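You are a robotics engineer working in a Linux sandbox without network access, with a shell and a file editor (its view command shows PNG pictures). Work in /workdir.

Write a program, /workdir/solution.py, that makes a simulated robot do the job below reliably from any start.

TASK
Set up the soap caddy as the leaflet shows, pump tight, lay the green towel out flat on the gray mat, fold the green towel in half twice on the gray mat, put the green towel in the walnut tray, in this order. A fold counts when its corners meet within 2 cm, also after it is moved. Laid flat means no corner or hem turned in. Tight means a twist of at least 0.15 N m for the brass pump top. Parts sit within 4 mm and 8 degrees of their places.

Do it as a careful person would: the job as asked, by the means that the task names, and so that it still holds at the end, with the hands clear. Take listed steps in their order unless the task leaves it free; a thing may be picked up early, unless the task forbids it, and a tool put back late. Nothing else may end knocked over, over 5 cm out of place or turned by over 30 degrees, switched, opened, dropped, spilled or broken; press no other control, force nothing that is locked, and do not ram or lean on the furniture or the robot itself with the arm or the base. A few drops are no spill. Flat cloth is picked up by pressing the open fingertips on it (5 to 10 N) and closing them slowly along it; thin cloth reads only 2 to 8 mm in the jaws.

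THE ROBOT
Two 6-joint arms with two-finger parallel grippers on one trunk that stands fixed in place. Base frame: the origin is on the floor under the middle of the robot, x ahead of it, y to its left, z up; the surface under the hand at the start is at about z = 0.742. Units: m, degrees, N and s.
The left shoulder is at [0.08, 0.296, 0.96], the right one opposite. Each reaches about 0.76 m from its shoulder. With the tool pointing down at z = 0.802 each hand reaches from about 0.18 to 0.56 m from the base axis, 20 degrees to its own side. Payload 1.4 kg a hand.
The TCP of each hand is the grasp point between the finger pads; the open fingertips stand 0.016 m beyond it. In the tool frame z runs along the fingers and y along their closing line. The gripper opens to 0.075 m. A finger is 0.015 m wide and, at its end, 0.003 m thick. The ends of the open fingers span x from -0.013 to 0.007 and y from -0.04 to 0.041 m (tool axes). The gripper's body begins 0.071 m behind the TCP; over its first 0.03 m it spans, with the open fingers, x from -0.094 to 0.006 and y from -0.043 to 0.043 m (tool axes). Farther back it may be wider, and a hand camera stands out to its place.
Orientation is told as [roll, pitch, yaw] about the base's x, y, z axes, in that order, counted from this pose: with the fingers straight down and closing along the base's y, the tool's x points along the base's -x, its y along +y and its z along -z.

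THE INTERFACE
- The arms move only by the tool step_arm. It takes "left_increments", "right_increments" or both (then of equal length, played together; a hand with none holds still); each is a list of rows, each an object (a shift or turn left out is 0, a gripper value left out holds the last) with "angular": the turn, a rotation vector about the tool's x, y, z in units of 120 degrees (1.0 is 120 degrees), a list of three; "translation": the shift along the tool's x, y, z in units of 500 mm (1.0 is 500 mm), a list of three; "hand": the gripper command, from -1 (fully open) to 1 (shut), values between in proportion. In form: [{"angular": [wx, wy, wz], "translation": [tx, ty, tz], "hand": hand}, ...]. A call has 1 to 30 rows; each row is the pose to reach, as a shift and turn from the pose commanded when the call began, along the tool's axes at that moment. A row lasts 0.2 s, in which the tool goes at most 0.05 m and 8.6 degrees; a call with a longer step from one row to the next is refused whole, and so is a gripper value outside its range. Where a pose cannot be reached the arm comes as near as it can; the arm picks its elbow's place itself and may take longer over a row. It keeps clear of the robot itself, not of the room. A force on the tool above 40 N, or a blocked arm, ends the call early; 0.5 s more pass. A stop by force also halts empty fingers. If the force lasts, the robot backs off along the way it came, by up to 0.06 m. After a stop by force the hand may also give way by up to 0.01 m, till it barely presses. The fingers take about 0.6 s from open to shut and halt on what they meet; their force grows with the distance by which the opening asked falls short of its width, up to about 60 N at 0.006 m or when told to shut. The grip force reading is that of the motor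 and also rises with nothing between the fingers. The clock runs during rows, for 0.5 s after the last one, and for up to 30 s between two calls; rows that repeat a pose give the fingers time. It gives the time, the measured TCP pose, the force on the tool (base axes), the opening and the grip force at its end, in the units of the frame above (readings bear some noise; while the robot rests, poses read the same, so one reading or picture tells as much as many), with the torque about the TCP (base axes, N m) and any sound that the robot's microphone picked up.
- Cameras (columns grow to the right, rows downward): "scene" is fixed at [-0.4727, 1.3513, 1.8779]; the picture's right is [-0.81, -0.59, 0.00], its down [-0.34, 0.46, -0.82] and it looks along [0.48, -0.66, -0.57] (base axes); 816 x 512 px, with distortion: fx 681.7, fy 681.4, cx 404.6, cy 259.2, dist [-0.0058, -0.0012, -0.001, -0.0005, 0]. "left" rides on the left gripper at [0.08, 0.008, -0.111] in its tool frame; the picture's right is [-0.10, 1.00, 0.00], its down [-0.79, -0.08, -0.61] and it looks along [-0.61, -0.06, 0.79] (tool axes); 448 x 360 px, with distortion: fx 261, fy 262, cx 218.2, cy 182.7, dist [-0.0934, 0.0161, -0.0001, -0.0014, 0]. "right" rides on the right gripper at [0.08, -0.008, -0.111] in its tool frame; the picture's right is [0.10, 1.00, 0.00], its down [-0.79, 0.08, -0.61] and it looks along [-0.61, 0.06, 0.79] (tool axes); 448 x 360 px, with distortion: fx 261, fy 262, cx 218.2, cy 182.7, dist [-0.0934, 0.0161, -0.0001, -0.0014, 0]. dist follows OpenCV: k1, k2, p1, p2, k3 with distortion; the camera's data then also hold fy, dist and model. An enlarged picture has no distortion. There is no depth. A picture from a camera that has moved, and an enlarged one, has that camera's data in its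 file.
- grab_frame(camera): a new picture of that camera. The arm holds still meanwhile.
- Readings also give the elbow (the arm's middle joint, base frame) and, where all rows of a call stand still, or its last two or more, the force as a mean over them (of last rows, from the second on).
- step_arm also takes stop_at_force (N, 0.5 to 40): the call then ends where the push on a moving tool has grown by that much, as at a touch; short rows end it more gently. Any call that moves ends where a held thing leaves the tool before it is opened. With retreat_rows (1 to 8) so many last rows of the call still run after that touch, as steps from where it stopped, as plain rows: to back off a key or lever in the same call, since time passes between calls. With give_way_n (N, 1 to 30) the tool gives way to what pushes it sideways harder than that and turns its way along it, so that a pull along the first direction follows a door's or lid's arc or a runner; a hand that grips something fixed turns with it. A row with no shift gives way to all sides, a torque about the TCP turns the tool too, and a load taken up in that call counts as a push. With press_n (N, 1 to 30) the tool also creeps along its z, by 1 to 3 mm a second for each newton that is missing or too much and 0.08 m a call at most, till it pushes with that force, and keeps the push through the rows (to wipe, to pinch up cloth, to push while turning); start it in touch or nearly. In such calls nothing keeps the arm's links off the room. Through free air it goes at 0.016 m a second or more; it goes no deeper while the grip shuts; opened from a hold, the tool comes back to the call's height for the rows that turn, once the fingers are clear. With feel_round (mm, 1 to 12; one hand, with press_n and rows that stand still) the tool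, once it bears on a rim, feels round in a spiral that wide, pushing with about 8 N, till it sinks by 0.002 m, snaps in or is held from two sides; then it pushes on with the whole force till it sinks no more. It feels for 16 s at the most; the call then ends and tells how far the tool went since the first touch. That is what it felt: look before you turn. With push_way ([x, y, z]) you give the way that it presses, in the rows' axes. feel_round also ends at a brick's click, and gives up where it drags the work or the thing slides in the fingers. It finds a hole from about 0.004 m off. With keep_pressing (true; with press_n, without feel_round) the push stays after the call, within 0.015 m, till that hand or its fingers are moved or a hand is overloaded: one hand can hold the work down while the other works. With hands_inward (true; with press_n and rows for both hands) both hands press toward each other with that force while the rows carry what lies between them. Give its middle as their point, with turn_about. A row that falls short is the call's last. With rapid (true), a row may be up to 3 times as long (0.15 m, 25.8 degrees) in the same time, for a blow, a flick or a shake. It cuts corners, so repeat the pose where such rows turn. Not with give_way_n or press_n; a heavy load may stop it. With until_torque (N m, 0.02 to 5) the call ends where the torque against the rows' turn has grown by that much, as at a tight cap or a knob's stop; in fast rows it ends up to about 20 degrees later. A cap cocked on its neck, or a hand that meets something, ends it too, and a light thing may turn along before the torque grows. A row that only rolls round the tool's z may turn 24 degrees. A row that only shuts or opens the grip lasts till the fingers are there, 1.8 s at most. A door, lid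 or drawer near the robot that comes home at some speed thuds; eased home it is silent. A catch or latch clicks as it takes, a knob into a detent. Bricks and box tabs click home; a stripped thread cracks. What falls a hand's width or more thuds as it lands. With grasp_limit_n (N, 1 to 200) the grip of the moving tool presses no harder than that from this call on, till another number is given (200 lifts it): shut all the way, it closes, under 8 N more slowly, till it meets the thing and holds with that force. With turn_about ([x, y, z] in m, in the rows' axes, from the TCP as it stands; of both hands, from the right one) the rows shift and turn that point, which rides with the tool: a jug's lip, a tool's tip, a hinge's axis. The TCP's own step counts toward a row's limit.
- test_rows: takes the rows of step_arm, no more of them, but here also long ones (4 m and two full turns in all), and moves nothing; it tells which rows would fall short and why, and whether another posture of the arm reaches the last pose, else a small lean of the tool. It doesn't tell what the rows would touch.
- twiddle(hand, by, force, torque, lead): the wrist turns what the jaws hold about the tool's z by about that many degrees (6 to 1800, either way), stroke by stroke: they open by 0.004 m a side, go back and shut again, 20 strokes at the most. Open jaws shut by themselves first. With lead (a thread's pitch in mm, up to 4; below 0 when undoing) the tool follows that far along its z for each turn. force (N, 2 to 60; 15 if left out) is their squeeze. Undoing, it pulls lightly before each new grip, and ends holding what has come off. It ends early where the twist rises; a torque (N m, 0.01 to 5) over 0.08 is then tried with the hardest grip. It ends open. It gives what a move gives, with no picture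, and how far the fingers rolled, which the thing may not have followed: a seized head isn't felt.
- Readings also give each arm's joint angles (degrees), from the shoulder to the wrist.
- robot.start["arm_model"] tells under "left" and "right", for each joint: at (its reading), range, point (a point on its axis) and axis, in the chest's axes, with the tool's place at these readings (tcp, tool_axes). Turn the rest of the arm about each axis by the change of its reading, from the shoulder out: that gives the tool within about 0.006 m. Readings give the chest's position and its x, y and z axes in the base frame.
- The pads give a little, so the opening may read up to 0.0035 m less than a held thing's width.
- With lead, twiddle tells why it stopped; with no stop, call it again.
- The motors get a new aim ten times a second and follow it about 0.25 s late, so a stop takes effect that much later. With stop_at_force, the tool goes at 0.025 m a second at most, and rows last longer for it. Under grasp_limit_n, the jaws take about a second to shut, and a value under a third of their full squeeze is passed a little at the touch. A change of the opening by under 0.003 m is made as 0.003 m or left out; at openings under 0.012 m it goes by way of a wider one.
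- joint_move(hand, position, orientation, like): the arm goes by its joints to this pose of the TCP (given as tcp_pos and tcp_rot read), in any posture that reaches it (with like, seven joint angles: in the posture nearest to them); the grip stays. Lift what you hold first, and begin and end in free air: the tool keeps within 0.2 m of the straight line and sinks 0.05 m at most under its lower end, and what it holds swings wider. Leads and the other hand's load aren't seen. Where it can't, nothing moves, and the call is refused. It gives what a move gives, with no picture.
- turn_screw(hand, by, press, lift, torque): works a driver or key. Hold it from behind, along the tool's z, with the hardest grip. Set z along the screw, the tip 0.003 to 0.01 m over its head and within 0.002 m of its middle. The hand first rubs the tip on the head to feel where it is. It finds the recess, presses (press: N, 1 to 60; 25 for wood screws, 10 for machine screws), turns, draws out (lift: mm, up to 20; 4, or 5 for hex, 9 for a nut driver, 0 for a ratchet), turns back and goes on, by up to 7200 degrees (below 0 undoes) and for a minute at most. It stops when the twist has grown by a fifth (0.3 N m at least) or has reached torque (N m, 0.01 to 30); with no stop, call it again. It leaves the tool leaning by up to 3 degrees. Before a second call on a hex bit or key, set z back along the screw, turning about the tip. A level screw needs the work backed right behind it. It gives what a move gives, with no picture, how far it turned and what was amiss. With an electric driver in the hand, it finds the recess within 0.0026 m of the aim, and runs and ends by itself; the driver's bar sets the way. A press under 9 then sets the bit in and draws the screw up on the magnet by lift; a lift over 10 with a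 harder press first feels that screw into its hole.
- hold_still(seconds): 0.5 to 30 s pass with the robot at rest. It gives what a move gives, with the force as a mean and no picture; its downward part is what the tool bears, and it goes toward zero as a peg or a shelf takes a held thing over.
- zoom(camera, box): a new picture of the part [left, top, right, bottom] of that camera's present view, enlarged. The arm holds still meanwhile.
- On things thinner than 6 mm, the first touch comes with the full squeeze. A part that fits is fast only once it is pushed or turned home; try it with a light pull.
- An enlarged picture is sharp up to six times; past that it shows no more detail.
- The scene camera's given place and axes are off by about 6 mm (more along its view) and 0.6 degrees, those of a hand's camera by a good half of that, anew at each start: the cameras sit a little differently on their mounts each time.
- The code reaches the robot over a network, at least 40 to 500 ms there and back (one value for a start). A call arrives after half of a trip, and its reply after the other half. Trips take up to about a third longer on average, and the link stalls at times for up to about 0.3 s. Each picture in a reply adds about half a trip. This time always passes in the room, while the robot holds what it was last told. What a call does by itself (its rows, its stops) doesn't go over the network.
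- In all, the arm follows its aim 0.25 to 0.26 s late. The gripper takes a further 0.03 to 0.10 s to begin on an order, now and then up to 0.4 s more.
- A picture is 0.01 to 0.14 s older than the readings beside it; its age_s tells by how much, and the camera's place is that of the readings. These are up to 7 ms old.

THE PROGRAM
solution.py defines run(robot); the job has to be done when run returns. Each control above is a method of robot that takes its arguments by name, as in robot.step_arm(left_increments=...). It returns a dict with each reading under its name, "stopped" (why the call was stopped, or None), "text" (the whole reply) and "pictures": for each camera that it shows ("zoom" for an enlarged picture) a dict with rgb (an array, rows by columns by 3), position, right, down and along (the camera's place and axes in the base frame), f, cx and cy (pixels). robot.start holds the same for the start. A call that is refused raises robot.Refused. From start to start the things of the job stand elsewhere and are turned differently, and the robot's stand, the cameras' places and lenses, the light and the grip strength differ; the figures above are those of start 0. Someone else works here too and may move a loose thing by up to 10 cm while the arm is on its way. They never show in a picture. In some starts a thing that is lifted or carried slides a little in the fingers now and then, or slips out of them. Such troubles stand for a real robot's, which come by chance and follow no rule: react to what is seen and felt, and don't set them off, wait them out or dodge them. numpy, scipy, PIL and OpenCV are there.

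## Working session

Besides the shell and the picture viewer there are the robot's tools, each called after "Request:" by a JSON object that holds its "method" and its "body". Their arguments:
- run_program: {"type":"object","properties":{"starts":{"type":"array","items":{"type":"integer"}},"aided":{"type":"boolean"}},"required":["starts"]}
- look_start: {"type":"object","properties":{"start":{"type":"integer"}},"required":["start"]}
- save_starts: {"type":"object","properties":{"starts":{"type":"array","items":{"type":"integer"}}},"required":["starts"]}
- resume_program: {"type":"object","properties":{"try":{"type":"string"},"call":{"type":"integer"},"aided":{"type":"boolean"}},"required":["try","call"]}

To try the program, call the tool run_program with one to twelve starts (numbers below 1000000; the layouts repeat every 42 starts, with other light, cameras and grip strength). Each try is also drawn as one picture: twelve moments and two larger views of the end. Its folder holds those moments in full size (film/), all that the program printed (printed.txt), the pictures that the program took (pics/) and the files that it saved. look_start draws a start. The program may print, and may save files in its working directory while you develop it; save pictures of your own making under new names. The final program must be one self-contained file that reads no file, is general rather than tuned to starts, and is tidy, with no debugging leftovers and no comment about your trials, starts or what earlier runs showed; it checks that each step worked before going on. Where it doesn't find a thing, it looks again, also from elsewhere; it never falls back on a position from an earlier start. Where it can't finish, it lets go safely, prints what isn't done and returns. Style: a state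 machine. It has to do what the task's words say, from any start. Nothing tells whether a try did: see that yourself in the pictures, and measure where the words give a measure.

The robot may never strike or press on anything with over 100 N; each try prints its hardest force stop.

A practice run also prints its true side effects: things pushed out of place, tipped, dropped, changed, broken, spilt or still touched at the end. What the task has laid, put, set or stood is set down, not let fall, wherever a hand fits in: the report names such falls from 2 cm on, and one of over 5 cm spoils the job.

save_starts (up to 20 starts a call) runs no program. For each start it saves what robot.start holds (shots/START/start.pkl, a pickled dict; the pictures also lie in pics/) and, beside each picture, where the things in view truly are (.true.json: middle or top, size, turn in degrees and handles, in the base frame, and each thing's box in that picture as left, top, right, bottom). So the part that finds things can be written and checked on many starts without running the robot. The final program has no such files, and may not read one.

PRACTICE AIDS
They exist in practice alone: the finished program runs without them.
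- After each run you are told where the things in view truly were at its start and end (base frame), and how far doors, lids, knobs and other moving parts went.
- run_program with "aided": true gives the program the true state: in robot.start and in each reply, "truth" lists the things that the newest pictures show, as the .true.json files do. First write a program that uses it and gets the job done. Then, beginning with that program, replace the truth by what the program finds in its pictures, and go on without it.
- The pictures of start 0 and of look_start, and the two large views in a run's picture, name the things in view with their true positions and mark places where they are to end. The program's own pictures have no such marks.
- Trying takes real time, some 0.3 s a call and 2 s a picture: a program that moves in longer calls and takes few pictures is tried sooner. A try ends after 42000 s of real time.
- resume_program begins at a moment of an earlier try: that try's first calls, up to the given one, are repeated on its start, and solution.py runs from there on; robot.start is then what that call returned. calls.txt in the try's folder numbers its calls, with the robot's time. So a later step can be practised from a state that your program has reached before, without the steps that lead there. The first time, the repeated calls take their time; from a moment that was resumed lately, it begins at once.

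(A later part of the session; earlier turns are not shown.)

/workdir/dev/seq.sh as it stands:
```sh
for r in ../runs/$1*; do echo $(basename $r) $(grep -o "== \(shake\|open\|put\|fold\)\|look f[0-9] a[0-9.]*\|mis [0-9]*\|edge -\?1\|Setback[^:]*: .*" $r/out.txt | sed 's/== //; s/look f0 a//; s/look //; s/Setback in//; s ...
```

Request:
{"method": "run_program", "body": {"starts": [296,297,300,302,303,304,305,306,309,310,312,313], "aided": true}}

```text
start 296: the program ran to its end; ended at 1275 s after 751 calls; force stops 0; side effects: none; picture: runs/066_start296/film.png
truly, at the start (base frame, m): square soap bottle middle [0.558, 0.449, 0.785], turned -113.0 degrees; votive candle middle [0.386, 0.5, 0.765], turned 49.0 degrees; soap dish middle [0.296, 0.512, 0.749], turned -178.0 degrees; guest soap middle [0.265, 0.345, 0.751], turned 9.0 degrees; brass pump top middle [0.537, 0.58, 0.755], turned -14.0 degrees; green towel middle [0.565, -0.304, 0.76], its own corners [[0.577, -0.208, 0.743], [0.514, -0.298, 0.743], [0.47, -0.414, 0.761], [0.648, -0.229, 0.743]], 36% lying open; gray mat top [0.405, 0.055, 0.742], turned -90.0 degrees; walnut tray top [0.352, -0.334, 0.746], turned -107.0 degrees; marble soap caddy middle [0.4, 0.36, 0.751], turned -90.0 degrees; pump stand middle [0.474, 0.529, 0.76], turned -98.0 degrees; walnut tray middle [0.352, -0.334, 0.751], turned -107.0 degrees
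truly, at the end (base frame, m): square soap bottle middle [0.433, 0.394, 0.793], turned -91.0 degrees; votive candle middle [0.433, 0.322, 0.779], turned 24.0 degrees; soap dish middle [0.369, 0.36, 0.765], turned 90.0 degrees; guest soap middle [0.367, 0.359, 0.776], turned -90.0 degrees; brass pump top middle [0.425, 0.391, 0.831], turned -164.0 degrees; green towel middle [0.357, -0.334, 0.759], its own corners [[0.441, -0.269, 0.749], [0.432, -0.276, 0.771], [0.434, -0.268, 0.761], [0.442, -0.267, 0.757]], 26% lying open; gray mat top [0.405, 0.055, 0.742], turned -90.0 degrees; walnut tray top [0.352, -0.334, 0.746], turned -107.0 degrees; walnut tray middle [0.352, -0.334, 0.751], turned -107.0 degrees; marble soap caddy middle [0.4, 0.36, 0.751], turned -90.0 degrees; pump stand middle [0.47, 0.527, 0.76], turned -94.0 degrees; soap caddy leaflet middle [0.728, 0.231, 0.873], turned -96.0 degrees
All done

start 297: the program ran to its end; ended at 1231 s after 653 calls; force stops 1, the hardest at 56 N; side effects: none; picture: runs/066_start297/film.png
truly, at the start (base frame, m): square soap bottle middle [0.317, 0.604, 0.785], turned -43.0 degrees; votive candle middle [0.236, 0.513, 0.765], turned -90.0 degrees; soap dish middle [0.413, 0.559, 0.749], turned -70.0 degrees; guest soap middle [0.205, 0.641, 0.751], turned 151.0 degrees; brass pump top middle [0.533, 0.527, 0.784], turned -17.0 degrees; green towel middle [0.538, -0.296, 0.76], its own corners [[0.531, -0.191, 0.743], [0.48, -0.298, 0.743], [0.46, -0.419, 0.774], [0.618, -0.216, 0.745]], 38% lying open; gray mat top [0.355, 0.105, 0.742], turned -90.0 degrees; walnut tray top [0.301, -0.278, 0.746], turned -105.0 degrees; marble soap caddy middle [0.35, 0.41, 0.751], turned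 -90.0 degrees; walnut tray middle [0.301, -0.278, 0.751], turned -105.0 degrees; pump stand middle [0.524, 0.53, 0.76], turned -107.0 degrees
truly, at the end (base frame, m): square soap bottle middle [0.384, 0.444, 0.793], turned -90.0 degrees; votive candle middle [0.383, 0.372, 0.779], turned -156.0 degrees; soap dish middle [0.318, 0.411, 0.765], turned 90.0 degrees; guest soap middle [0.317, 0.411, 0.776], turned 91.0 degrees; brass pump top middle [0.39, 0.45, 0.831], turned 45.0 degrees; green towel middle [0.306, -0.276, 0.759], its own corners [[0.393, -0.218, 0.765], [0.384, -0.218, 0.749], [0.384, -0.215, 0.754], [0.395, -0.204, 0.76]], 28% lying open; walnut tray top [0.301, -0.278, 0.746], turned -105.0 degrees; walnut tray middle [0.301, -0.278, 0.751], turned -105.0 degrees; marble soap caddy middle [0.35, 0.41, 0.751], turned -90.0 degrees; pump stand middle [0.516, 0.513, 0.76], turned -106.0 degrees; soap caddy leaflet middle [0.664, 0.21, 0.873], turned -77.0 degrees
All done

start 300: the program ran to its end; ended at 1202 s after 782 calls; force stops 0; side effects: none; picture: runs/066_start300/film.png
truly, at the start (base frame, m): square soap bottle middle [0.59, 0.431, 0.785], turned 78.0 degrees; votive candle middle [0.354, 0.499, 0.765], turned -143.0 degrees; soap dish middle [0.449, 0.487, 0.749], turned -90.0 degrees; guest soap middle [0.304, 0.243, 0.751], turned 4.0 degrees; brass pump top middle [0.604, 0.356, 0.755], turned 89.0 degrees; green towel middle [0.676, -0.356, 0.758], its own corners [[0.65, -0.27, 0.743], [0.625, -0.376, 0.743], [0.637, -0.465, 0.767], [0.745, -0.248, 0.743]], 34% lying open; gray mat top [0.455, -0.045, 0.742], turned -90.0 degrees; walnut tray top [0.397, -0.414, 0.746], turned -88.0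 degrees; pump stand middle [0.499, 0.383, 0.76], turned -90.0 degrees; walnut tray middle [0.397, -0.414, 0.751], turned -88.0 degrees; marble soap caddy middle [0.45, 0.26, 0.751], turned -90.0 degrees
truly, at the end (base frame, m): square soap bottle middle [0.483, 0.294, 0.793], turned 89.0 degrees; votive candle middle [0.482, 0.223, 0.779], turned 158.0 degrees; soap dish middle [0.418, 0.26, 0.765], turned 90.0 degrees; guest soap middle [0.419, 0.262, 0.776], turned -89.0 degrees; brass pump top middle [0.475, 0.29, 0.831], turned -151.0 degrees; green towel middle [0.402, -0.407, 0.759], its own corners [[0.47, -0.328, 0.766], [0.468, -0.334, 0.749], [0.468, -0.331, 0.754], [0.47, -0.318, 0.759]], 26% lying open; gray mat top [0.455, -0.045, 0.742], turned -90.0 degrees; walnut tray top [0.397, -0.414, 0.746], turned -88.0 degrees; marble soap caddy middle [0.45, 0.26, 0.751], turned -90.0 degrees; walnut tray middle [0.397, -0.414, 0.751], turned -88.0 degrees; pump stand middle [0.499, 0.383, 0.76], turned -90.0 degrees
All done

start 302: the program ran to its end; ended at 959 s after 651 calls; force stops 0; side effects: none; picture: runs/066_start302/film.png
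truly, at the start (base frame, m): square soap bottle middle [0.229, 0.538, 0.785], turned 28.0 degrees; votive candle middle [0.473, 0.274, 0.765], turned 50.0 degrees; soap dish middle [0.22, 0.403, 0.749], turned 9.0 degrees; guest soap middle [0.22, 0.306, 0.751], turned -3.0 degrees; brass pump top middle [0.513, 0.38, 0.755], turned -4.0 degrees; green towel middle [0.505, -0.375, 0.759], its own corners [[0.527, -0.296, 0.743], [0.451, -0.368, 0.743], [0.441, -0.436, 0.769], [0.601, -0.3, 0.743]], 31% lying open; gray mat top [0.355, 0.005, 0.742], turned -90.0 degrees; walnut tray top [0.29, -0.381, 0.746], turned -78.0 degrees; pump stand middle [0.399, 0.433, 0.76], turned -90.0 degrees; marble soap caddy middle [0.35, 0.31, 0.751], turned -90.0 degrees; walnut tray middle [0.29, -0.381, 0.751], turned -78.0 degrees
truly, at the end (base frame, m): square soap bottle middle [0.383, 0.344, 0.793], turned -1.0 degrees; votive candle middle [0.384, 0.273, 0.779], turned 2.0 degrees; soap dish middle [0.318, 0.31, 0.765], turned -90.0 degrees; guest soap middle [0.316, 0.311, 0.776], turned -90.0 degrees; brass pump top middle [0.375, 0.342, 0.831], turned -167.0 degrees; green towel middle [0.295, -0.373, 0.759], its own corners [[0.347, -0.291, 0.767], [0.353, -0.286, 0.749], [0.35, -0.282, 0.754], [0.347, -0.282, 0.762]], 25% lying open; gray mat top [0.355, 0.005, 0.742], turned -90.0 degrees; marble soap caddy middle [0.35, 0.31, 0.751], turned -90.0 degrees; walnut tray middle [0.29, -0.381, 0.751], turned -78.0 degrees; pump stand middle [0.399, 0.433, 0.76], turned -90.0 degrees; soap caddy leaflet middle [0.667, 0.19, 0.873], turned -94.0 degrees
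All done

start 303: the program ran to its end; ended at 1149 s after 656 calls; force stops 0; side effects: none; picture: runs/066_start303/film.png
truly, at the start (base frame, m): square soap bottle middle [0.284, 0.532, 0.785], turned 97.0 degrees; votive candle middle [0.537, 0.582, 0.765], turned 111.0 degrees; soap dish middle [0.207, 0.407, 0.749], turned -7.0 degrees; guest soap middle [0.229, 0.332, 0.751], turned -1.0 degrees; brass pump top middle [0.562, 0.42, 0.755], turned -134.0 degrees; green towel middle [0.539, -0.334, 0.758], its own corners [[0.501, -0.247, 0.743], [0.488, -0.357, 0.743], [0.515, -0.427, 0.761], [0.577, -0.224, 0.743]], 34% lying open; gray mat top [0.355, 0.055, 0.742], turned -90.0 degrees; walnut tray top [0.296, -0.329, 0.746], turned -89.0 degrees; marble soap caddy middle [0.35, 0.36, 0.751], turned -90.0 degrees; pump stand middle [0.399, 0.483, 0.76], turned -90.0 degrees; walnut tray middle [0.296, -0.329, 0.751], turned -89.0 degrees; soap caddy leaflet middle [0.657, 0.119, 0.873], turned -87.0 degrees
truly, at the end (base frame, m): square soap bottle middle [0.383, 0.394, 0.793], turned 89.0 degrees; votive candle middle [0.384, 0.323, 0.779], turned 142.0 degrees; soap dish middle [0.319, 0.36, 0.765], turned -90.0 degrees; guest soap middle [0.318, 0.36, 0.776], turned -90.0 degrees; brass pump top middle [0.392, 0.392, 0.831], turned -13.0 degrees; green towel middle [0.304, -0.325, 0.758], its own corners [[0.367, -0.246, 0.768], [0.372, -0.247, 0.749], [0.371, -0.243, 0.754], [0.368, -0.238, 0.764]], 26% lying open; gray mat top [0.355, 0.055, 0.742], turned -90.0 degrees; walnut tray top [0.296, -0.329, 0.746], turned -89.0 degrees; walnut tray middle [0.296, -0.329, 0.751], turned -89.0 degrees; marble soap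 caddy middle [0.35, 0.36, 0.751], turned -90.0 degrees; pump stand middle [0.399, 0.483, 0.76], turned -90.0 degrees; soap caddy leaflet middle [0.657, 0.119, 0.873], turned -87.0 degrees
All done

start 304: the program ran to its end; ended at 1099 s after 657 calls; force stops 0; side effects: none; picture: runs/066_start304/film.png
truly, at the start (base frame, m): square soap bottle middle [0.33, 0.628, 0.785], turned -167.0 degrees; votive candle middle [0.52, 0.59, 0.765], turned -70.0 degrees; soap dish middle [0.221, 0.541, 0.749], turned 107.0 degrees; guest soap middle [0.228, 0.404, 0.751], turned 6.0 degrees; brass pump top middle [0.294, 0.533, 0.755], turned 3.0 degrees; green towel middle [0.573, -0.275, 0.758], its own corners [[0.59, -0.179, 0.743], [0.518, -0.265, 0.743], [0.477, -0.411, 0.747], [0.672, -0.206, 0.743]], 39% lying open; gray mat top [0.355, 0.105, 0.742], turned -90.0 degrees; pump stand middle [0.399, 0.533, 0.76], turned -90.0 degrees; marble soap caddy middle [0.35, 0.41, 0.751], turned -90.0 degrees; walnut tray middle [0.287, -0.288, 0.751], turned -101.0 degrees
truly, at the end (base frame, m): square soap bottle middle [0.383, 0.444, 0.793], turned 179.0 degrees; votive candle middle [0.384, 0.373, 0.779], turned 71.0 degrees; soap dish middle [0.317, 0.41, 0.765], turned -90.0 degrees; guest soap middle [0.316, 0.409, 0.776], turned -90.0 degrees; brass pump top middle [0.376, 0.439, 0.831], turned -147.0 degrees; green towel middle [0.293, -0.285, 0.759], its own corners [[0.37, -0.211, 0.76], [0.368, -0.213, 0.755], [0.368, -0.216, 0.749], [0.363, -0.211, 0.769]], 25% lying open; gray mat top [0.355, 0.105, 0.742], turned -90.0 degrees; walnut tray top [0.287, -0.288, 0.746], turned -101.0 degrees; walnut tray middle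 [0.287, -0.288, 0.751], turned -101.0 degrees; marble soap caddy middle [0.35, 0.41, 0.751], turned -90.0 degrees; pump stand middle [0.399, 0.533, 0.76], turned -90.0 degrees; soap caddy leaflet middle [0.632, 0.328, 0.873], turned -92.0 degrees
All done

start 305: the program ran to its end; ended at 1413 s after 801 calls; force stops 0; side effects: none; picture: runs/066_start305/film.png
truly, at the start (base frame, m): square soap bottle middle [0.358, 0.628, 0.785], turned 11.0 degrees; votive candle middle [0.301, 0.439, 0.765], turned -65.0 degrees; soap dish middle [0.307, 0.554, 0.749], turned -1.0 degrees; guest soap middle [0.319, 0.368, 0.751], turned -10.0 degrees; brass pump top middle [0.479, 0.624, 0.755], turned 40.0 degrees; green towel middle [0.613, -0.298, 0.758], its own corners [[0.58, -0.21, 0.743], [0.562, -0.32, 0.743], [0.584, -0.387, 0.762], [0.64, -0.189, 0.743]], 34% lying open; gray mat top [0.455, 0.105, 0.742], turned -90.0 degrees; walnut tray top [0.376, -0.259, 0.746], turned -88.0 degrees; marble soap caddy middle [0.45, 0.41, 0.751], turned -90.0 degrees; walnut tray middle [0.376, -0.259, 0.751], turned -88.0 degrees; pump stand middle [0.499, 0.533, 0.76], turned -90.0 degrees
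truly, at the end (base frame, m): square soap bottle middle [0.483, 0.444, 0.793], turned -1.0 degrees; votive candle middle [0.483, 0.373, 0.779], turned -125.0 degrees; soap dish middle [0.417, 0.409, 0.765], turned -90.0 degrees; guest soap middle [0.416, 0.408, 0.776], turned -90.0 degrees; brass pump top middle [0.474, 0.443, 0.831], turned -175.0 degrees; green towel middle [0.379, -0.254, 0.759], its own corners [[0.44, -0.17, 0.755], [0.438, -0.166, 0.765], [0.438, -0.177, 0.77], [0.441, -0.169, 0.749]], 25% lying open; gray mat top [0.455, 0.105, 0.742], turned -90.0 degrees; walnut tray top [0.376, -0.259, 0.746], turned -88.0 degrees; walnut tray middle [0.376, -0.259, 0.751], turned -88.0 degrees; marble soap caddy middle [0.45, 0.41, 0.751], turned -90.0 degrees; pump stand middle [0.5, 0.533, 0.76], turned -90.0 degrees
All done

start 306: the program ran to its end; ended at 971 s after 595 calls; force stops 0; side effects: none; picture: runs/066_start306/film.png
truly, at the start (base frame, m): square soap bottle middle [0.434, 0.527, 0.785], turned -43.0 degrees; votive candle middle [0.262, 0.546, 0.765], turned 106.0 degrees; soap dish middle [0.311, 0.437, 0.749], turned 2.0 degrees; guest soap middle [0.282, 0.282, 0.751], turned 7.0 degrees; brass pump top middle [0.537, 0.399, 0.755], turned -71.0 degrees; green towel middle [0.565, -0.361, 0.759], its own corners [[0.542, -0.27, 0.743], [0.512, -0.379, 0.743], [0.535, -0.451, 0.761], [0.604, -0.257, 0.743]], 33% lying open; gray mat top [0.405, 0.005, 0.742], turned -90.0 degrees; walnut tray top [0.321, -0.353, 0.746], turned -96.0 degrees; pump stand middle [0.449, 0.433, 0.76], turned -90.0 degrees; marble soap caddy middle [0.4, 0.31, 0.751], turned -90.0 degrees; walnut tray middle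 [0.321, -0.353, 0.751], turned -96.0 degrees
truly, at the end (base frame, m): square soap bottle middle [0.433, 0.344, 0.793], turned -91.0 degrees; votive candle middle [0.433, 0.272, 0.779], turned 48.0 degrees; soap dish middle [0.368, 0.31, 0.765], turned -90.0 degrees; guest soap middle [0.369, 0.31, 0.776], turned -90.0 degrees; brass pump top middle [0.425, 0.341, 0.831], turned -158.0 degrees; green towel middle [0.317, -0.35, 0.759], its own corners [[0.386, -0.263, 0.76], [0.378, -0.268, 0.755], [0.38, -0.269, 0.749], [0.386, -0.276, 0.769]], 26% lying open; gray mat top [0.405, 0.005, 0.742], turned -90.0 degrees; walnut tray top [0.321, -0.353, 0.746], turned -96.0 degrees; marble soap caddy middle [0.4, 0.31, 0.751], turned -90.0 degrees; walnut tray middle [0.321, -0.353, 0.751], turned -96.0 degrees; pump stand middle [0.449, 0.433, 0.76], turned -90.0 degrees; soap caddy leaflet middle [0.687, 0.124, 0.873], turned -92.0 degrees
All done

start 309: the program ran to its end; ended at 1071 s after 618 calls; force stops 0; side effects: none; picture: runs/066_start309/film.png
truly, at the start (base frame, m): square soap bottle middle [0.415, 0.508, 0.785], turned -51.0 degrees; votive candle middle [0.362, 0.348, 0.765], turned -99.0 degrees; soap dish middle [0.395, 0.423, 0.749], turned 3.0 degrees; guest soap middle [0.379, 0.26, 0.751], turned 2.0 degrees; brass pump top middle [0.642, 0.376, 0.757], turned -52.0 degrees; green towel middle [0.644, -0.403, 0.76], its own corners [[0.646, -0.315, 0.743], [0.584, -0.401, 0.743], [0.584, -0.457, 0.765], [0.714, -0.323, 0.743]], 35% lying open; gray mat top [0.505, 0.005, 0.742], turned -90.0 degrees; walnut tray top [0.433, -0.364, 0.746], turned -105.0 degrees; walnut tray middle [0.433, -0.364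, 0.751], turned -105.0 degrees; marble soap caddy middle [0.5, 0.31, 0.751], turned -90.0 degrees
truly, at the end (base frame, m): square soap bottle middle [0.533, 0.344, 0.793], turned -91.0 degrees; votive candle middle [0.534, 0.273, 0.779], turned -101.0 degrees; soap dish middle [0.468, 0.31, 0.765], turned -90.0 degrees; guest soap middle [0.467, 0.309, 0.776], turned -90.0 degrees; brass pump top middle [0.524, 0.344, 0.831], turned -176.0 degrees; green towel middle [0.439, -0.369, 0.759], its own corners [[0.514, -0.295, 0.761], [0.52, -0.298, 0.756], [0.52, -0.302, 0.751], [0.511, -0.302, 0.772]], 26% lying open; gray mat top [0.505, 0.005, 0.742], turned -90.0 degrees; walnut tray top [0.433, -0.364, 0.746], turned -105.0 degrees; walnut tray middle [0.433, -0.364, 0.751], turned -105.0 degrees; marble soap caddy middle [0.5, 0.31, 0.751], turned -90.0 degrees; pump stand middle [0.677, 0.352, 0.76], turned -65.0 degrees
All done

start 310: the program ran to its end; ended at 1606 s after 995 calls; force stops 0; side effects: none; picture: runs/066_start310/film.png
truly, at the start (base frame, m): square soap bottle middle [0.261, 0.52, 0.785], turned 173.0 degrees; votive candle middle [0.226, 0.331, 0.765], turned -90.0 degrees; soap dish middle [0.262, 0.429, 0.749], turned 0.0 degrees; guest soap middle [0.233, 0.264, 0.751], turned 4.0 degrees; brass pump top middle [0.402, 0.5, 0.755], turned -92.0 degrees; green towel middle [0.526, -0.365, 0.759], its own corners [[0.555, -0.282, 0.743], [0.47, -0.352, 0.743], [0.461, -0.409, 0.771], [0.595, -0.276, 0.743]], 33% lying open; gray mat top [0.355, 0.005, 0.742], turned -90.0 degrees; walnut tray top [0.312, -0.375, 0.746], turned -92.0 degrees; marble soap caddy middle [0.35, 0.31, 0.751], turned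 -90.0 degrees; pump stand middle [0.399, 0.433, 0.76], turned -90.0 degrees; walnut tray middle [0.312, -0.375, 0.751], turned -92.0 degrees; soap caddy leaflet middle [0.688, 0.183, 0.873], turned -85.0 degrees
truly, at the end (base frame, m): square soap bottle middle [0.382, 0.344, 0.793], turned 89.0 degrees; votive candle middle [0.384, 0.273, 0.779], turned -125.0 degrees; soap dish middle [0.317, 0.309, 0.765], turned -90.0 degrees; guest soap middle [0.316, 0.308, 0.776], turned -90.0 degrees; brass pump top middle [0.391, 0.342, 0.831], turned -14.0 degrees; green towel middle [0.319, -0.378, 0.759], its own corners [[0.381, -0.293, 0.749], [0.381, -0.302, 0.773], [0.381, -0.293, 0.761], [0.381, -0.291, 0.755]], 26% lying open; gray mat top [0.355, 0.005, 0.742], turned -90.0 degrees; walnut tray top [0.312, -0.375, 0.746], turned -92.0 degrees; marble soap caddy middle [0.349, 0.31, 0.751], turned -90.0 degrees; walnut tray middle [0.312, -0.375, 0.751], turned -92.0 degrees; pump stand middle [0.399, 0.433, 0.76], turned -90.0 degrees; soap caddy leaflet middle [0.688, 0.183, 0.873], turned -85.0 degrees
All done

start 312: the program ran to its end; ended at 1362 s after 737 calls; force stops 0; side effects: none; picture: runs/066_start312/film.png
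truly, at the start (base frame, m): square soap bottle middle [0.585, 0.305, 0.785], turned 82.0 degrees; votive candle middle [0.371, 0.324, 0.765], turned 12.0 degrees; soap dish middle [0.268, 0.3, 0.749], turned 11.0 degrees; guest soap middle [0.262, 0.396, 0.751], turned -85.0 degrees; brass pump top middle [0.583, 0.416, 0.755], turned 161.0 degrees; green towel middle [0.57, -0.463, 0.759], its own corners [[0.603, -0.379, 0.743], [0.515, -0.45, 0.743], [0.497, -0.51, 0.767], [0.677, -0.404, 0.743]], 32% lying open; gray mat top [0.405, -0.095, 0.742], turned -90.0 degrees; walnut tray top [0.319, -0.463, 0.746], turned -85.0 degrees; pump stand middle [0.449, 0.333, 0.76], turned -90.0 degrees; marble soap caddy middle [0.4, 0.21, 0.751], turned -90.0 degrees; walnut tray middle [0.319, -0.463, 0.751], turned -85.0 degrees
truly, at the end (base frame, m): square soap bottle middle [0.433, 0.244, 0.793], turned 89.0 degrees; votive candle middle [0.433, 0.172, 0.779], turned -16.0 degrees; soap dish middle [0.367, 0.21, 0.765], turned -90.0 degrees; guest soap middle [0.366, 0.209, 0.776], turned 90.0 degrees; brass pump top middle [0.441, 0.24, 0.831], turned -28.0 degrees; green towel middle [0.323, -0.468, 0.758], its own corners [[0.373, -0.385, 0.767], [0.38, -0.381, 0.749], [0.381, -0.379, 0.755], [0.371, -0.374, 0.76]], 26% lying open; gray mat top [0.405, -0.095, 0.742], turned -90.0 degrees; walnut tray top [0.319, -0.463, 0.746], turned -85.0 degrees; marble soap caddy middle [0.4, 0.21, 0.751], turned -90.0 degrees; pump stand middle [0.449, 0.333, 0.76], turned -90.0 degrees; walnut tray middle [0.319, -0.463, 0.751], turned -85.0 degrees
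All done

start 313: the program ran to its end; ended at 1224 s after 706 calls; force stops 0; side effects: none; picture: runs/066_start313/film.png
truly, at the start (base frame, m): square soap bottle middle [0.176, 0.631, 0.785], turned 9.0 degrees; votive candle middle [0.294, 0.575, 0.765], turned 88.0 degrees; soap dish middle [0.206, 0.536, 0.749], turned 12.0 degrees; guest soap middle [0.236, 0.412, 0.751], turned 1.0 degrees; brass pump top middle [0.351, 0.57, 0.759], turned -7.0 degrees; green towel middle [0.53, -0.187, 0.762], its own corners [[0.528, -0.093, 0.743], [0.472, -0.185, 0.743], [0.465, -0.245, 0.766], [0.588, -0.112, 0.743]], 33% lying open; gray mat top [0.355, 0.155, 0.742], turned -90.0 degrees; walnut tray top [0.294, -0.233, 0.746], turned -74.0 degrees; marble soap caddy middle [0.35, 0.46, 0.751], turned -90.0 degrees; pump stand middle [0.399, 0.583, 0.76], turned -90.0 degrees; walnut tray middle [0.294, -0.233, 0.751], turned -74.0 degrees
truly, at the end (base frame, m): square soap bottle middle [0.383, 0.494, 0.793], turned -91.0 degrees; votive candle middle [0.384, 0.423, 0.779], turned 1.0 degrees; soap dish middle [0.318, 0.459, 0.765], turned -90.0 degrees; guest soap middle [0.316, 0.459, 0.776], turned -90.0 degrees; brass pump top middle [0.376, 0.489, 0.831], turned -146.0 degrees; green towel middle [0.297, -0.228, 0.758], its own corners [[0.338, -0.138, 0.767], [0.336, -0.132, 0.749], [0.338, -0.132, 0.754], [0.333, -0.127, 0.762]], 26% lying open; gray mat top [0.355, 0.155, 0.742], turned -90.0 degrees; walnut tray top [0.294, -0.233, 0.746], turned -74.0 degrees; walnut tray middle [0.294, -0.233, 0.751], turned -74.0 degrees; marble soap caddy middle [0.35, 0.46, 0.751], turned -90.0 degrees; pump stand middle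 [0.399, 0.583, 0.76], turned -90.0 degrees; soap caddy leaflet middle [0.695, 0.258, 0.873], turned -90.0 degrees
All done
```

```bash
cd /workdir/dev && sh seq.sh 066 260; grep -n -i "force\|stop" ../runs/066_start297/calls.txt | head
```

```text
066_start296 0.30 m114 S 0.58 m82 O 0.95 m17 F 0.97 m13 fold f1 a1.03 m5 fold f2 a1.02 m8 S 0.56 m92 O 0.95 m18 F 0.97 m13 fold f1 a1.02 m5 fold f2 a0.98 m9 put m11
066_start297 0.32 m116 S 0.59 m83 O 0.94 m15 F 0.98 m11 fold f1 a1.05 m12 fold f2 a1.07 m8 put m10
066_start300 "the candle": the candle slipped out of the jaws 0.27 m123 S 0.43 m109 O 0.96 m14 fold f1 a1.01 m7 S 0.50 m87 O 0.90 m41 F 0.92 m35 B 0.90 m24 F 0.96 m13 fold f1 a1.03 m6 fold f2 a1.05 m7 put m8
066_start302 "the candle": the candle slipped out of the jaws "the candle": the candle slipped out of the jaws 0.25 m133 S 0.38 m88 S 0.55 m79 O 0.98 m11 fold f1 a1.02 m9 fold f2 a0.97 m7 put m14
066_start303 "the pump": the pump slipped out of the jaws 0.28 m119 S 0.50 m81 O 0.91 m26 F 0.89 m29 B 0.96 m15 F 0.97 m11 fold f1 a1.04 m11 fold f2 a1.00 m7 put m10
066_start304 "the candle": the candle slipped out of the jaws "the candle": no way to take the candle 0.32 m113 S 0.33 m102 S 0.39 m94 S 0.51 m85 O 0.98 m9 fold f1 a1.06 m11 fold f2 a0.96 m10 put m9
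066_start305 0.28 m119 S 0.51 m98 O 0.96 m13 fold f1 a1.04 m8 S 0.54 m98 O 0.97 m14 fold f1 a1.04 m6 fold f2 a0.99 m7 put m9
066_start306 0.27 m118 S 0.48 m86 O 0.96 m12 fold f1 a1.01 m7 fold f2 a1.04 m8 put m11
066_start309 0.28 m115 S 0.46 m91 O 0.96 m15 F 0.98 m11 fold f1 a1.02 m6 fold f2 a0.96 m9 put m7
066_start310 0.28 m124 S 0.60 m90 O 0.95 m14 fold f1 a1.04 m5 fold f2 a1.04 m7 S 0.55 m98 O 0.38 m97 S 0.56 m89 O 0.86 m36 "lay the towel flat": the jaws missed the towel 0.85 m39 B 0.84 m28 F 0.91 m25 B 0.94 m15 F 0.96 m13 fold f1 a1.04 m5 fold f2 a0.96 m11 put m10
066_start312 "the dish": the dish has moved 0.27 m127 S 0.53 m92 O 0.92 m21 F 0.93 m24 B 0.92 m20 F 0.95 m13 B 0.97 m13 fold f1 a1.01 m3 fold f2 a0.99 m9 put m9
066_start313 0.27 m128 S 0.67 m81 O 0.95 m16 B 0.91 m18 F 0.97 m11 fold f1 a1.03 m8 fold f2 a0.99 m8 put m9
```

```bash
cd /workdir/dev && cat rec.py; ls ../runs/066_start297; head -5 ../runs/066_start297/calls.txt; head -c 3000 ../runs/066_start297/out.txt
```

```text
# ======================================================= development only
import pickle, time, traceback, sys, os
np.set_printoptions(precision=1, suppress=True, linewidth=200)
class Rec:
    """Logs every call; pictures are in pics/ by call number."""
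    def __init__(s, robot, first=0):
        s.robot, s.start, s.n, s.truth, s.clock = robot, robot.start, first, {}, 0
        s.f = open('log.pkl', 'wb') if type(robot).__name__ != 'Replay' else None
        s.keep('start', {}, robot.start)
    def keep(s, name, kw, r):
        for t in r.get('truth') or []: s.truth[t['name']] = t
        s.clock = r.get('clock', s.clock)
        if s.f:
            q = dict(r); q['pictures'] = {k: {a: b for a, b in p.items() if a != 'rgb'} for k, p in (r.get('pictures') or {}).items()}
            pickle.dump((s.n, name, kw, q), s.f); s.f.flush()
            if name == 'zoom':
                with open('ims.pkl', 'ab') as f:
                    pickle.dump((s.n, cv2.imencode('.jpg', np.asarray(r['pictures']['zoom']['rgb'], np.uint8)[:, :, ::-1], [cv2.IMWRITE_JPEG_QUALITY, 96, cv2.IMWRITE_JPEG_SAMPLING_FACTOR, cv2.IMWRITE_JPEG_SAMPLING_FACTOR_444])[1]), f)
    def __getattr__(s, name):
        if name.startswith('__'): raise AttributeError(name)
        if name == 'Refused': return s.robot.Refused
        def call(**kw):
            s.n += 1
            r = getattr(s.robot, name)(**kw)
            s.keep(name, kw, r)
            if name != 'zoom':
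                x = [l for l in r['text'].split('\n') if not l.startswith(('left_', 'right_', 'chest', 'clock')) and ' joints allow' not in l]
                if x: print(f'   [{s.n}]', ' | '.join(x)[:230])
            return r
        return call
def true_of(rec, name):
    return next((t for n, t in rec.truth.items() if n.endswith({'pump': 'top'}.get(name, name))), None)
def show_things(body, names=None):
    for t in body.things.values():
        g = true_of(body.robot, t.name)
        if names and t.name not in names: continue
        if t.pose is None: print(t.name, None, end='; ')
        elif g: print(t.name, (t.centre() - g.get('centre', g.get('top'))) * 1e3, round(wrap(bearing(t.pose[:3, 0]) / DEG - g['yaw'], 90), 1), end='; ')
    print()
_picture = Body.picture
def _logged_picture(s, arm, *a, **k):
    v = _picture(s, arm, *a, **k); v.n = s.robot.n
    if not s.robot.f: s.robot.robot.views[v.n] = v
    return v
Body.picture = _logged_picture
def plain(o):
    if type(o).__name__ in ('Solid',): return ('Solid', o.pose, o.half * 2, o.is_round)
    return o
def checkpoint(body, label, **extra):
    d = dict(things={n: t.pose for n, t in body.things.items()}, wood=body.woods, unseen={k: plain(v) for k, v in body.unseen.items()}, extra=extra, n=body.robot.n,
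             arms={a.side: dict(play=a.play, wind=a.wind, slack=a.slack, opening=a.opening, joints=a.joints, width=a.width, grasp=a.grasp, held=a.held and a.held.name, values=a.rig.values, mount=a.rig.stated_mount) for a in (body.left, body.right)})
    if body.robot.f: pickle.dump(d, open(f'cp_{body.robot.n}.pkl', 'wb'))
    print(f'== {label} call {body.robot.n} t={body.robot.clock:.0f} cpu={time.process_time():.0f}')
def restore(body, d):
    for n, p in d['things'].items(): body.things[n].pose = p
    body.woods = {k: (lambda w: list(w) if np.ndim(w) == 2 or not len(w) else [w] * 5)(d['wood'].get(k, [])) for k in ('left', 'right')}; body.unseen = {k: Solid(*v[1:]) for k, v in d['unseen'].items()}
    for a in (body.left, body.right):
        e = d['arms'][a.side]
        for k in ('play', 'wind', 'slack', 'opening', 'joints', 'width', 'grasp'): setattr(a, k, e[k])
        a.held = e['held'] and body.things[e['held']]; a.rig.values = e['values']; a.rig.stated_mount = e['mount']
    return d['extra']
class Tee:
    def __init__(s): s.f, s.out, s.buf = open('out.txt', 'w'), sys.stdout, ''
    def write(s, t):
        s.f.write(t); s.f.flush(); s.buf += t
        *lines, s.buf = s.buf.split('\n')
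        for l in lines:
            for key in ('EXC', 'CRASH', 'Not done', 'All done'):
                if key in l: s.out.write(l[l.index(key):][:(400 if key in ('EXC', '!!') else 90)] + '\n'); break
    def flush(s): pass
def run(robot):
    rec = Rec(robot); sys.stdout = tee = Tee()
    try: main(rec)
    except Exception as e:
        tb = traceback.extract_tb(e.__traceback__)
        print('EXC', repr(e)[:300], [(f.name, f.lineno) for f in tb[2:]])
    print(); sys.stdout = tee.out
def resumed(rec, path, n=None):
    d = pickle.load(open('/workdir/runs/' + path, 'rb')); rec.n = n or d['n']
    now = rec.start
    rec.start = pickle.load(open('/workdir/shots/0/start.pkl', 'rb'))
    b = Body(rec); b.extra = restore(b, d)
    if n:
        for a in (b.left, b.right): a.note(now)
    return b
_fitrun = Fit.run
def _logged_fit(s, *a):
    _fitrun(s, *a)
    if len(s.views) <= 2 and s.things and os.getcwd().startswith('/workdir/runs'):
        with open('fits.pkl', 'ab') as f:
            for v in s.views:
                P = [v.outline(t, t.pose)[0] for t in s.things]
                pickle.dump((getattr(v, 'n', 0), [v.project(p[v.shows(p, others(s.scenery, t))]) for p, t in zip(P, s.things)], v.tool, v.camera, v.opening, {t.name: t.pose for t in s.scenery}), f)
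Fit.run = _logged_fit
calls.txt
cp_0.pkl
cp_141.pkl
cp_239.pkl
cp_292.pkl
cp_329.pkl
cp_35.pkl
cp_369.pkl
cp_373.pkl
cp_412.pkl
cp_435.pkl
cp_526.pkl
cp_530.pkl
cp_547.pkl
cp_555.pkl
cp_572.pkl
cp_580.pkl
cp_598.pkl
cp_606.pkl
cp_623.pkl
cp_631.pkl
cp_645.pkl
cp_651.pkl
cp_73.pkl
film
film.png
fits.pkl
ims.pkl
log.pkl
out.txt
patch_0416.png
patch_0431.png
patch_0435.png
patch_0438.png
patch_0445.png
patch_0447.png
patch_0462.png
patch_0464.png
patch_0478.png
patch_0480.png
patch_0494.png
patch_0496.png
patch_0512.png
patch_0514.png
patch_0530.png
patch_0532.png
patch_0534.png
patch_0551.png
patch_0555.png
patch_0557.png
patch_0559.png
patch_0576.png
patch_0580.png
patch_0582.png
patch_0584.png
patch_0589.png
patch_0590.png
patch_0602.png
patch_0606.png
patch_0609.png
patch_0611.png
patch_0616.png
patch_0627.png
patch_0631.png
patch_0636.png
patch_0638.png
patch_0649.png
peek.pkl
pics
printed.txt
solution.py
1 2.3 s step_arm
2 6.2 s step_arm
3 6.6 s zoom
4 9.1 s step_arm
5 9.5 s zoom
== find the things call 0 t=0 cpu=0
== seat the bottle call 35 t=60 cpu=26
confirm bottle 0.58 0.55 [2.1 3.8 5.4] [-1.2 -0.9  0.  -1.1]
plan bottle 0.0 0.0 True
confirm bottle 0.66 [0.5 0.7 0.1 0.3]
confirm bottle 0.64 [ 0.2  0.3  0.1 -1.2]
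 grip 0.0498 H 0.38 [-0.   1.1  5.5] B 0.81 4 H 0.48 [ 0.2 -0.5  3. ] r28 r28 B 0.8 4 H 0.45 [ 0.3 -0.3  4.8] r28 r24 down [ 0.1 -0.4 -1.2]
caddy 0.81 [-0.5  0.4  2.5] confirm bottle 0.76 0.76 [ 1.1 -0.5 -1.7] [-0.1 -0.4  0.1  5.3]
 filled True [-0.1 -0.4  0.1] [-0.  -0.   0.3]
== seat the pump call 73 t=134 cpu=28
confirm pump 0.82 0.81 [  1.   -2.9 -12.7] [  -0.9    0.9    0.2 2438.2]
plan pump 1.6 1.6 True
confirm pump 0.56 [ 0.2 -1.3  0.   7.5]
confirm pump 0.57 [  0.1   2.4   0.1 -15.5]
 grip 0.0288 H 0.47 [0.6 0.5 2.4] B 0.55 3 H 0.38 [0.2 0.2 1.2] r28 r11 B 0.36 4 H 0.35 [0.1 0.  1.7] r10 r4 down [1.2 1.2 2.2]
 r11 B 0.35 4 H 0.32 [0.1 0.  1.6] r10 r4 down [0.5 0.6 1.9]
 r11 B 0.35 5 H 0.31 [-0.1  0.2  6.7] r10 r4 down [ 0.5 -0.2 -2.4]
lost stand
caddy 0.83 [-0.5 -0.8 -2.4] confirm pump 0.63 0.63 [-0.3 -8.1  0.7] [ 0.  -0.2 -0.2  3.7]
 filled True [ 0.  -0.2  0. ] [-0.3  0.4  0. ]
== tighten the pump call 141 t=228 cpu=33
confirm pump 0.49 [ 0.9  0.7 -0.1 18.6]
confirm pump 0.55 [  0.3   0.7  -0.  -32.7]
confirm pump 0.42 [-0.2 -0.1  0.3  1.8]
confirm pump 0.56 [-0.   0.2  0.1 19.6]
confirm pump 0.42 [  0.1  -0.3   0.  -18.6]
   [223] stops so far: 1, the hardest at 56 N | stopped in row 1 (left hand): the force on the tool passed its limit at 56 N (the readings are from after the stop); the commanded pose is now the measured one
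   [224] stops so far: 1, the hardest at 56 N
   [225] stops so far: 1, the hardest at 56 N
confirm pump 0.55 [ 0.4  0.4  0.1 56. ]
   [227] stops so far: 1, the hardest at 56 N
   [228] stops so far: 1, the hardest at 56 N
   [229] stops so far: 1, the hardest at 56 N
   [230] stops so far: 1, the hardest at 56 N
   [231] stops so far: 1, the hardest at 56 N | stopped in row 4 (left hand): the torque grew by the amount asked; the commanded pose is now the measured one
   [232] stops so far: 1, the hardest at 56 N
   [233] stops so far: 1, the hardest at 56 N
   [234] stops so far: 1, the hardest at 56 N
   [237] stops so far: 1, the hardest at 56 N
caddy 0.86 [ 0.7  0.9 -3.6] confirm pump 0.64 0.64 [-1.  21.5  3.4] [-1.4 -1.1 -0.5 26.2]
 filled True [ 0.1  0.2 -0.8] [0.  0.3 0. ]
height 0.07823267872657624
== seat the candle call 239 t=409 cpu=36
   [240] stops so far: 1, the hardest at 56 N
   [243] stops so far: 1, the hardest at 56 N
confirm candle 0.84 0.83 [1.8 1.7 0.7] [-1.1 -0.2  0.1  0. ]
 wick 0.9508626287408439 0.329706
plan candle 0.0 0.0 True
   [246] stops so far: 1, the hardest at 56 N
confirm candle 0.74 [1.6 0.8 0.  0. ]
   [248] stops so far: 1, the hardest at 56 N
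   [249] stops so far: 1, the hardest at 56 N
   [250] stops so far: 1, the hardest at 56 N
confirm candle 0.73 [-0.4  0.2  0.  -0. ]
   [252] stops so far: 1, the hardest at 56 N
   [253] stops so 
```

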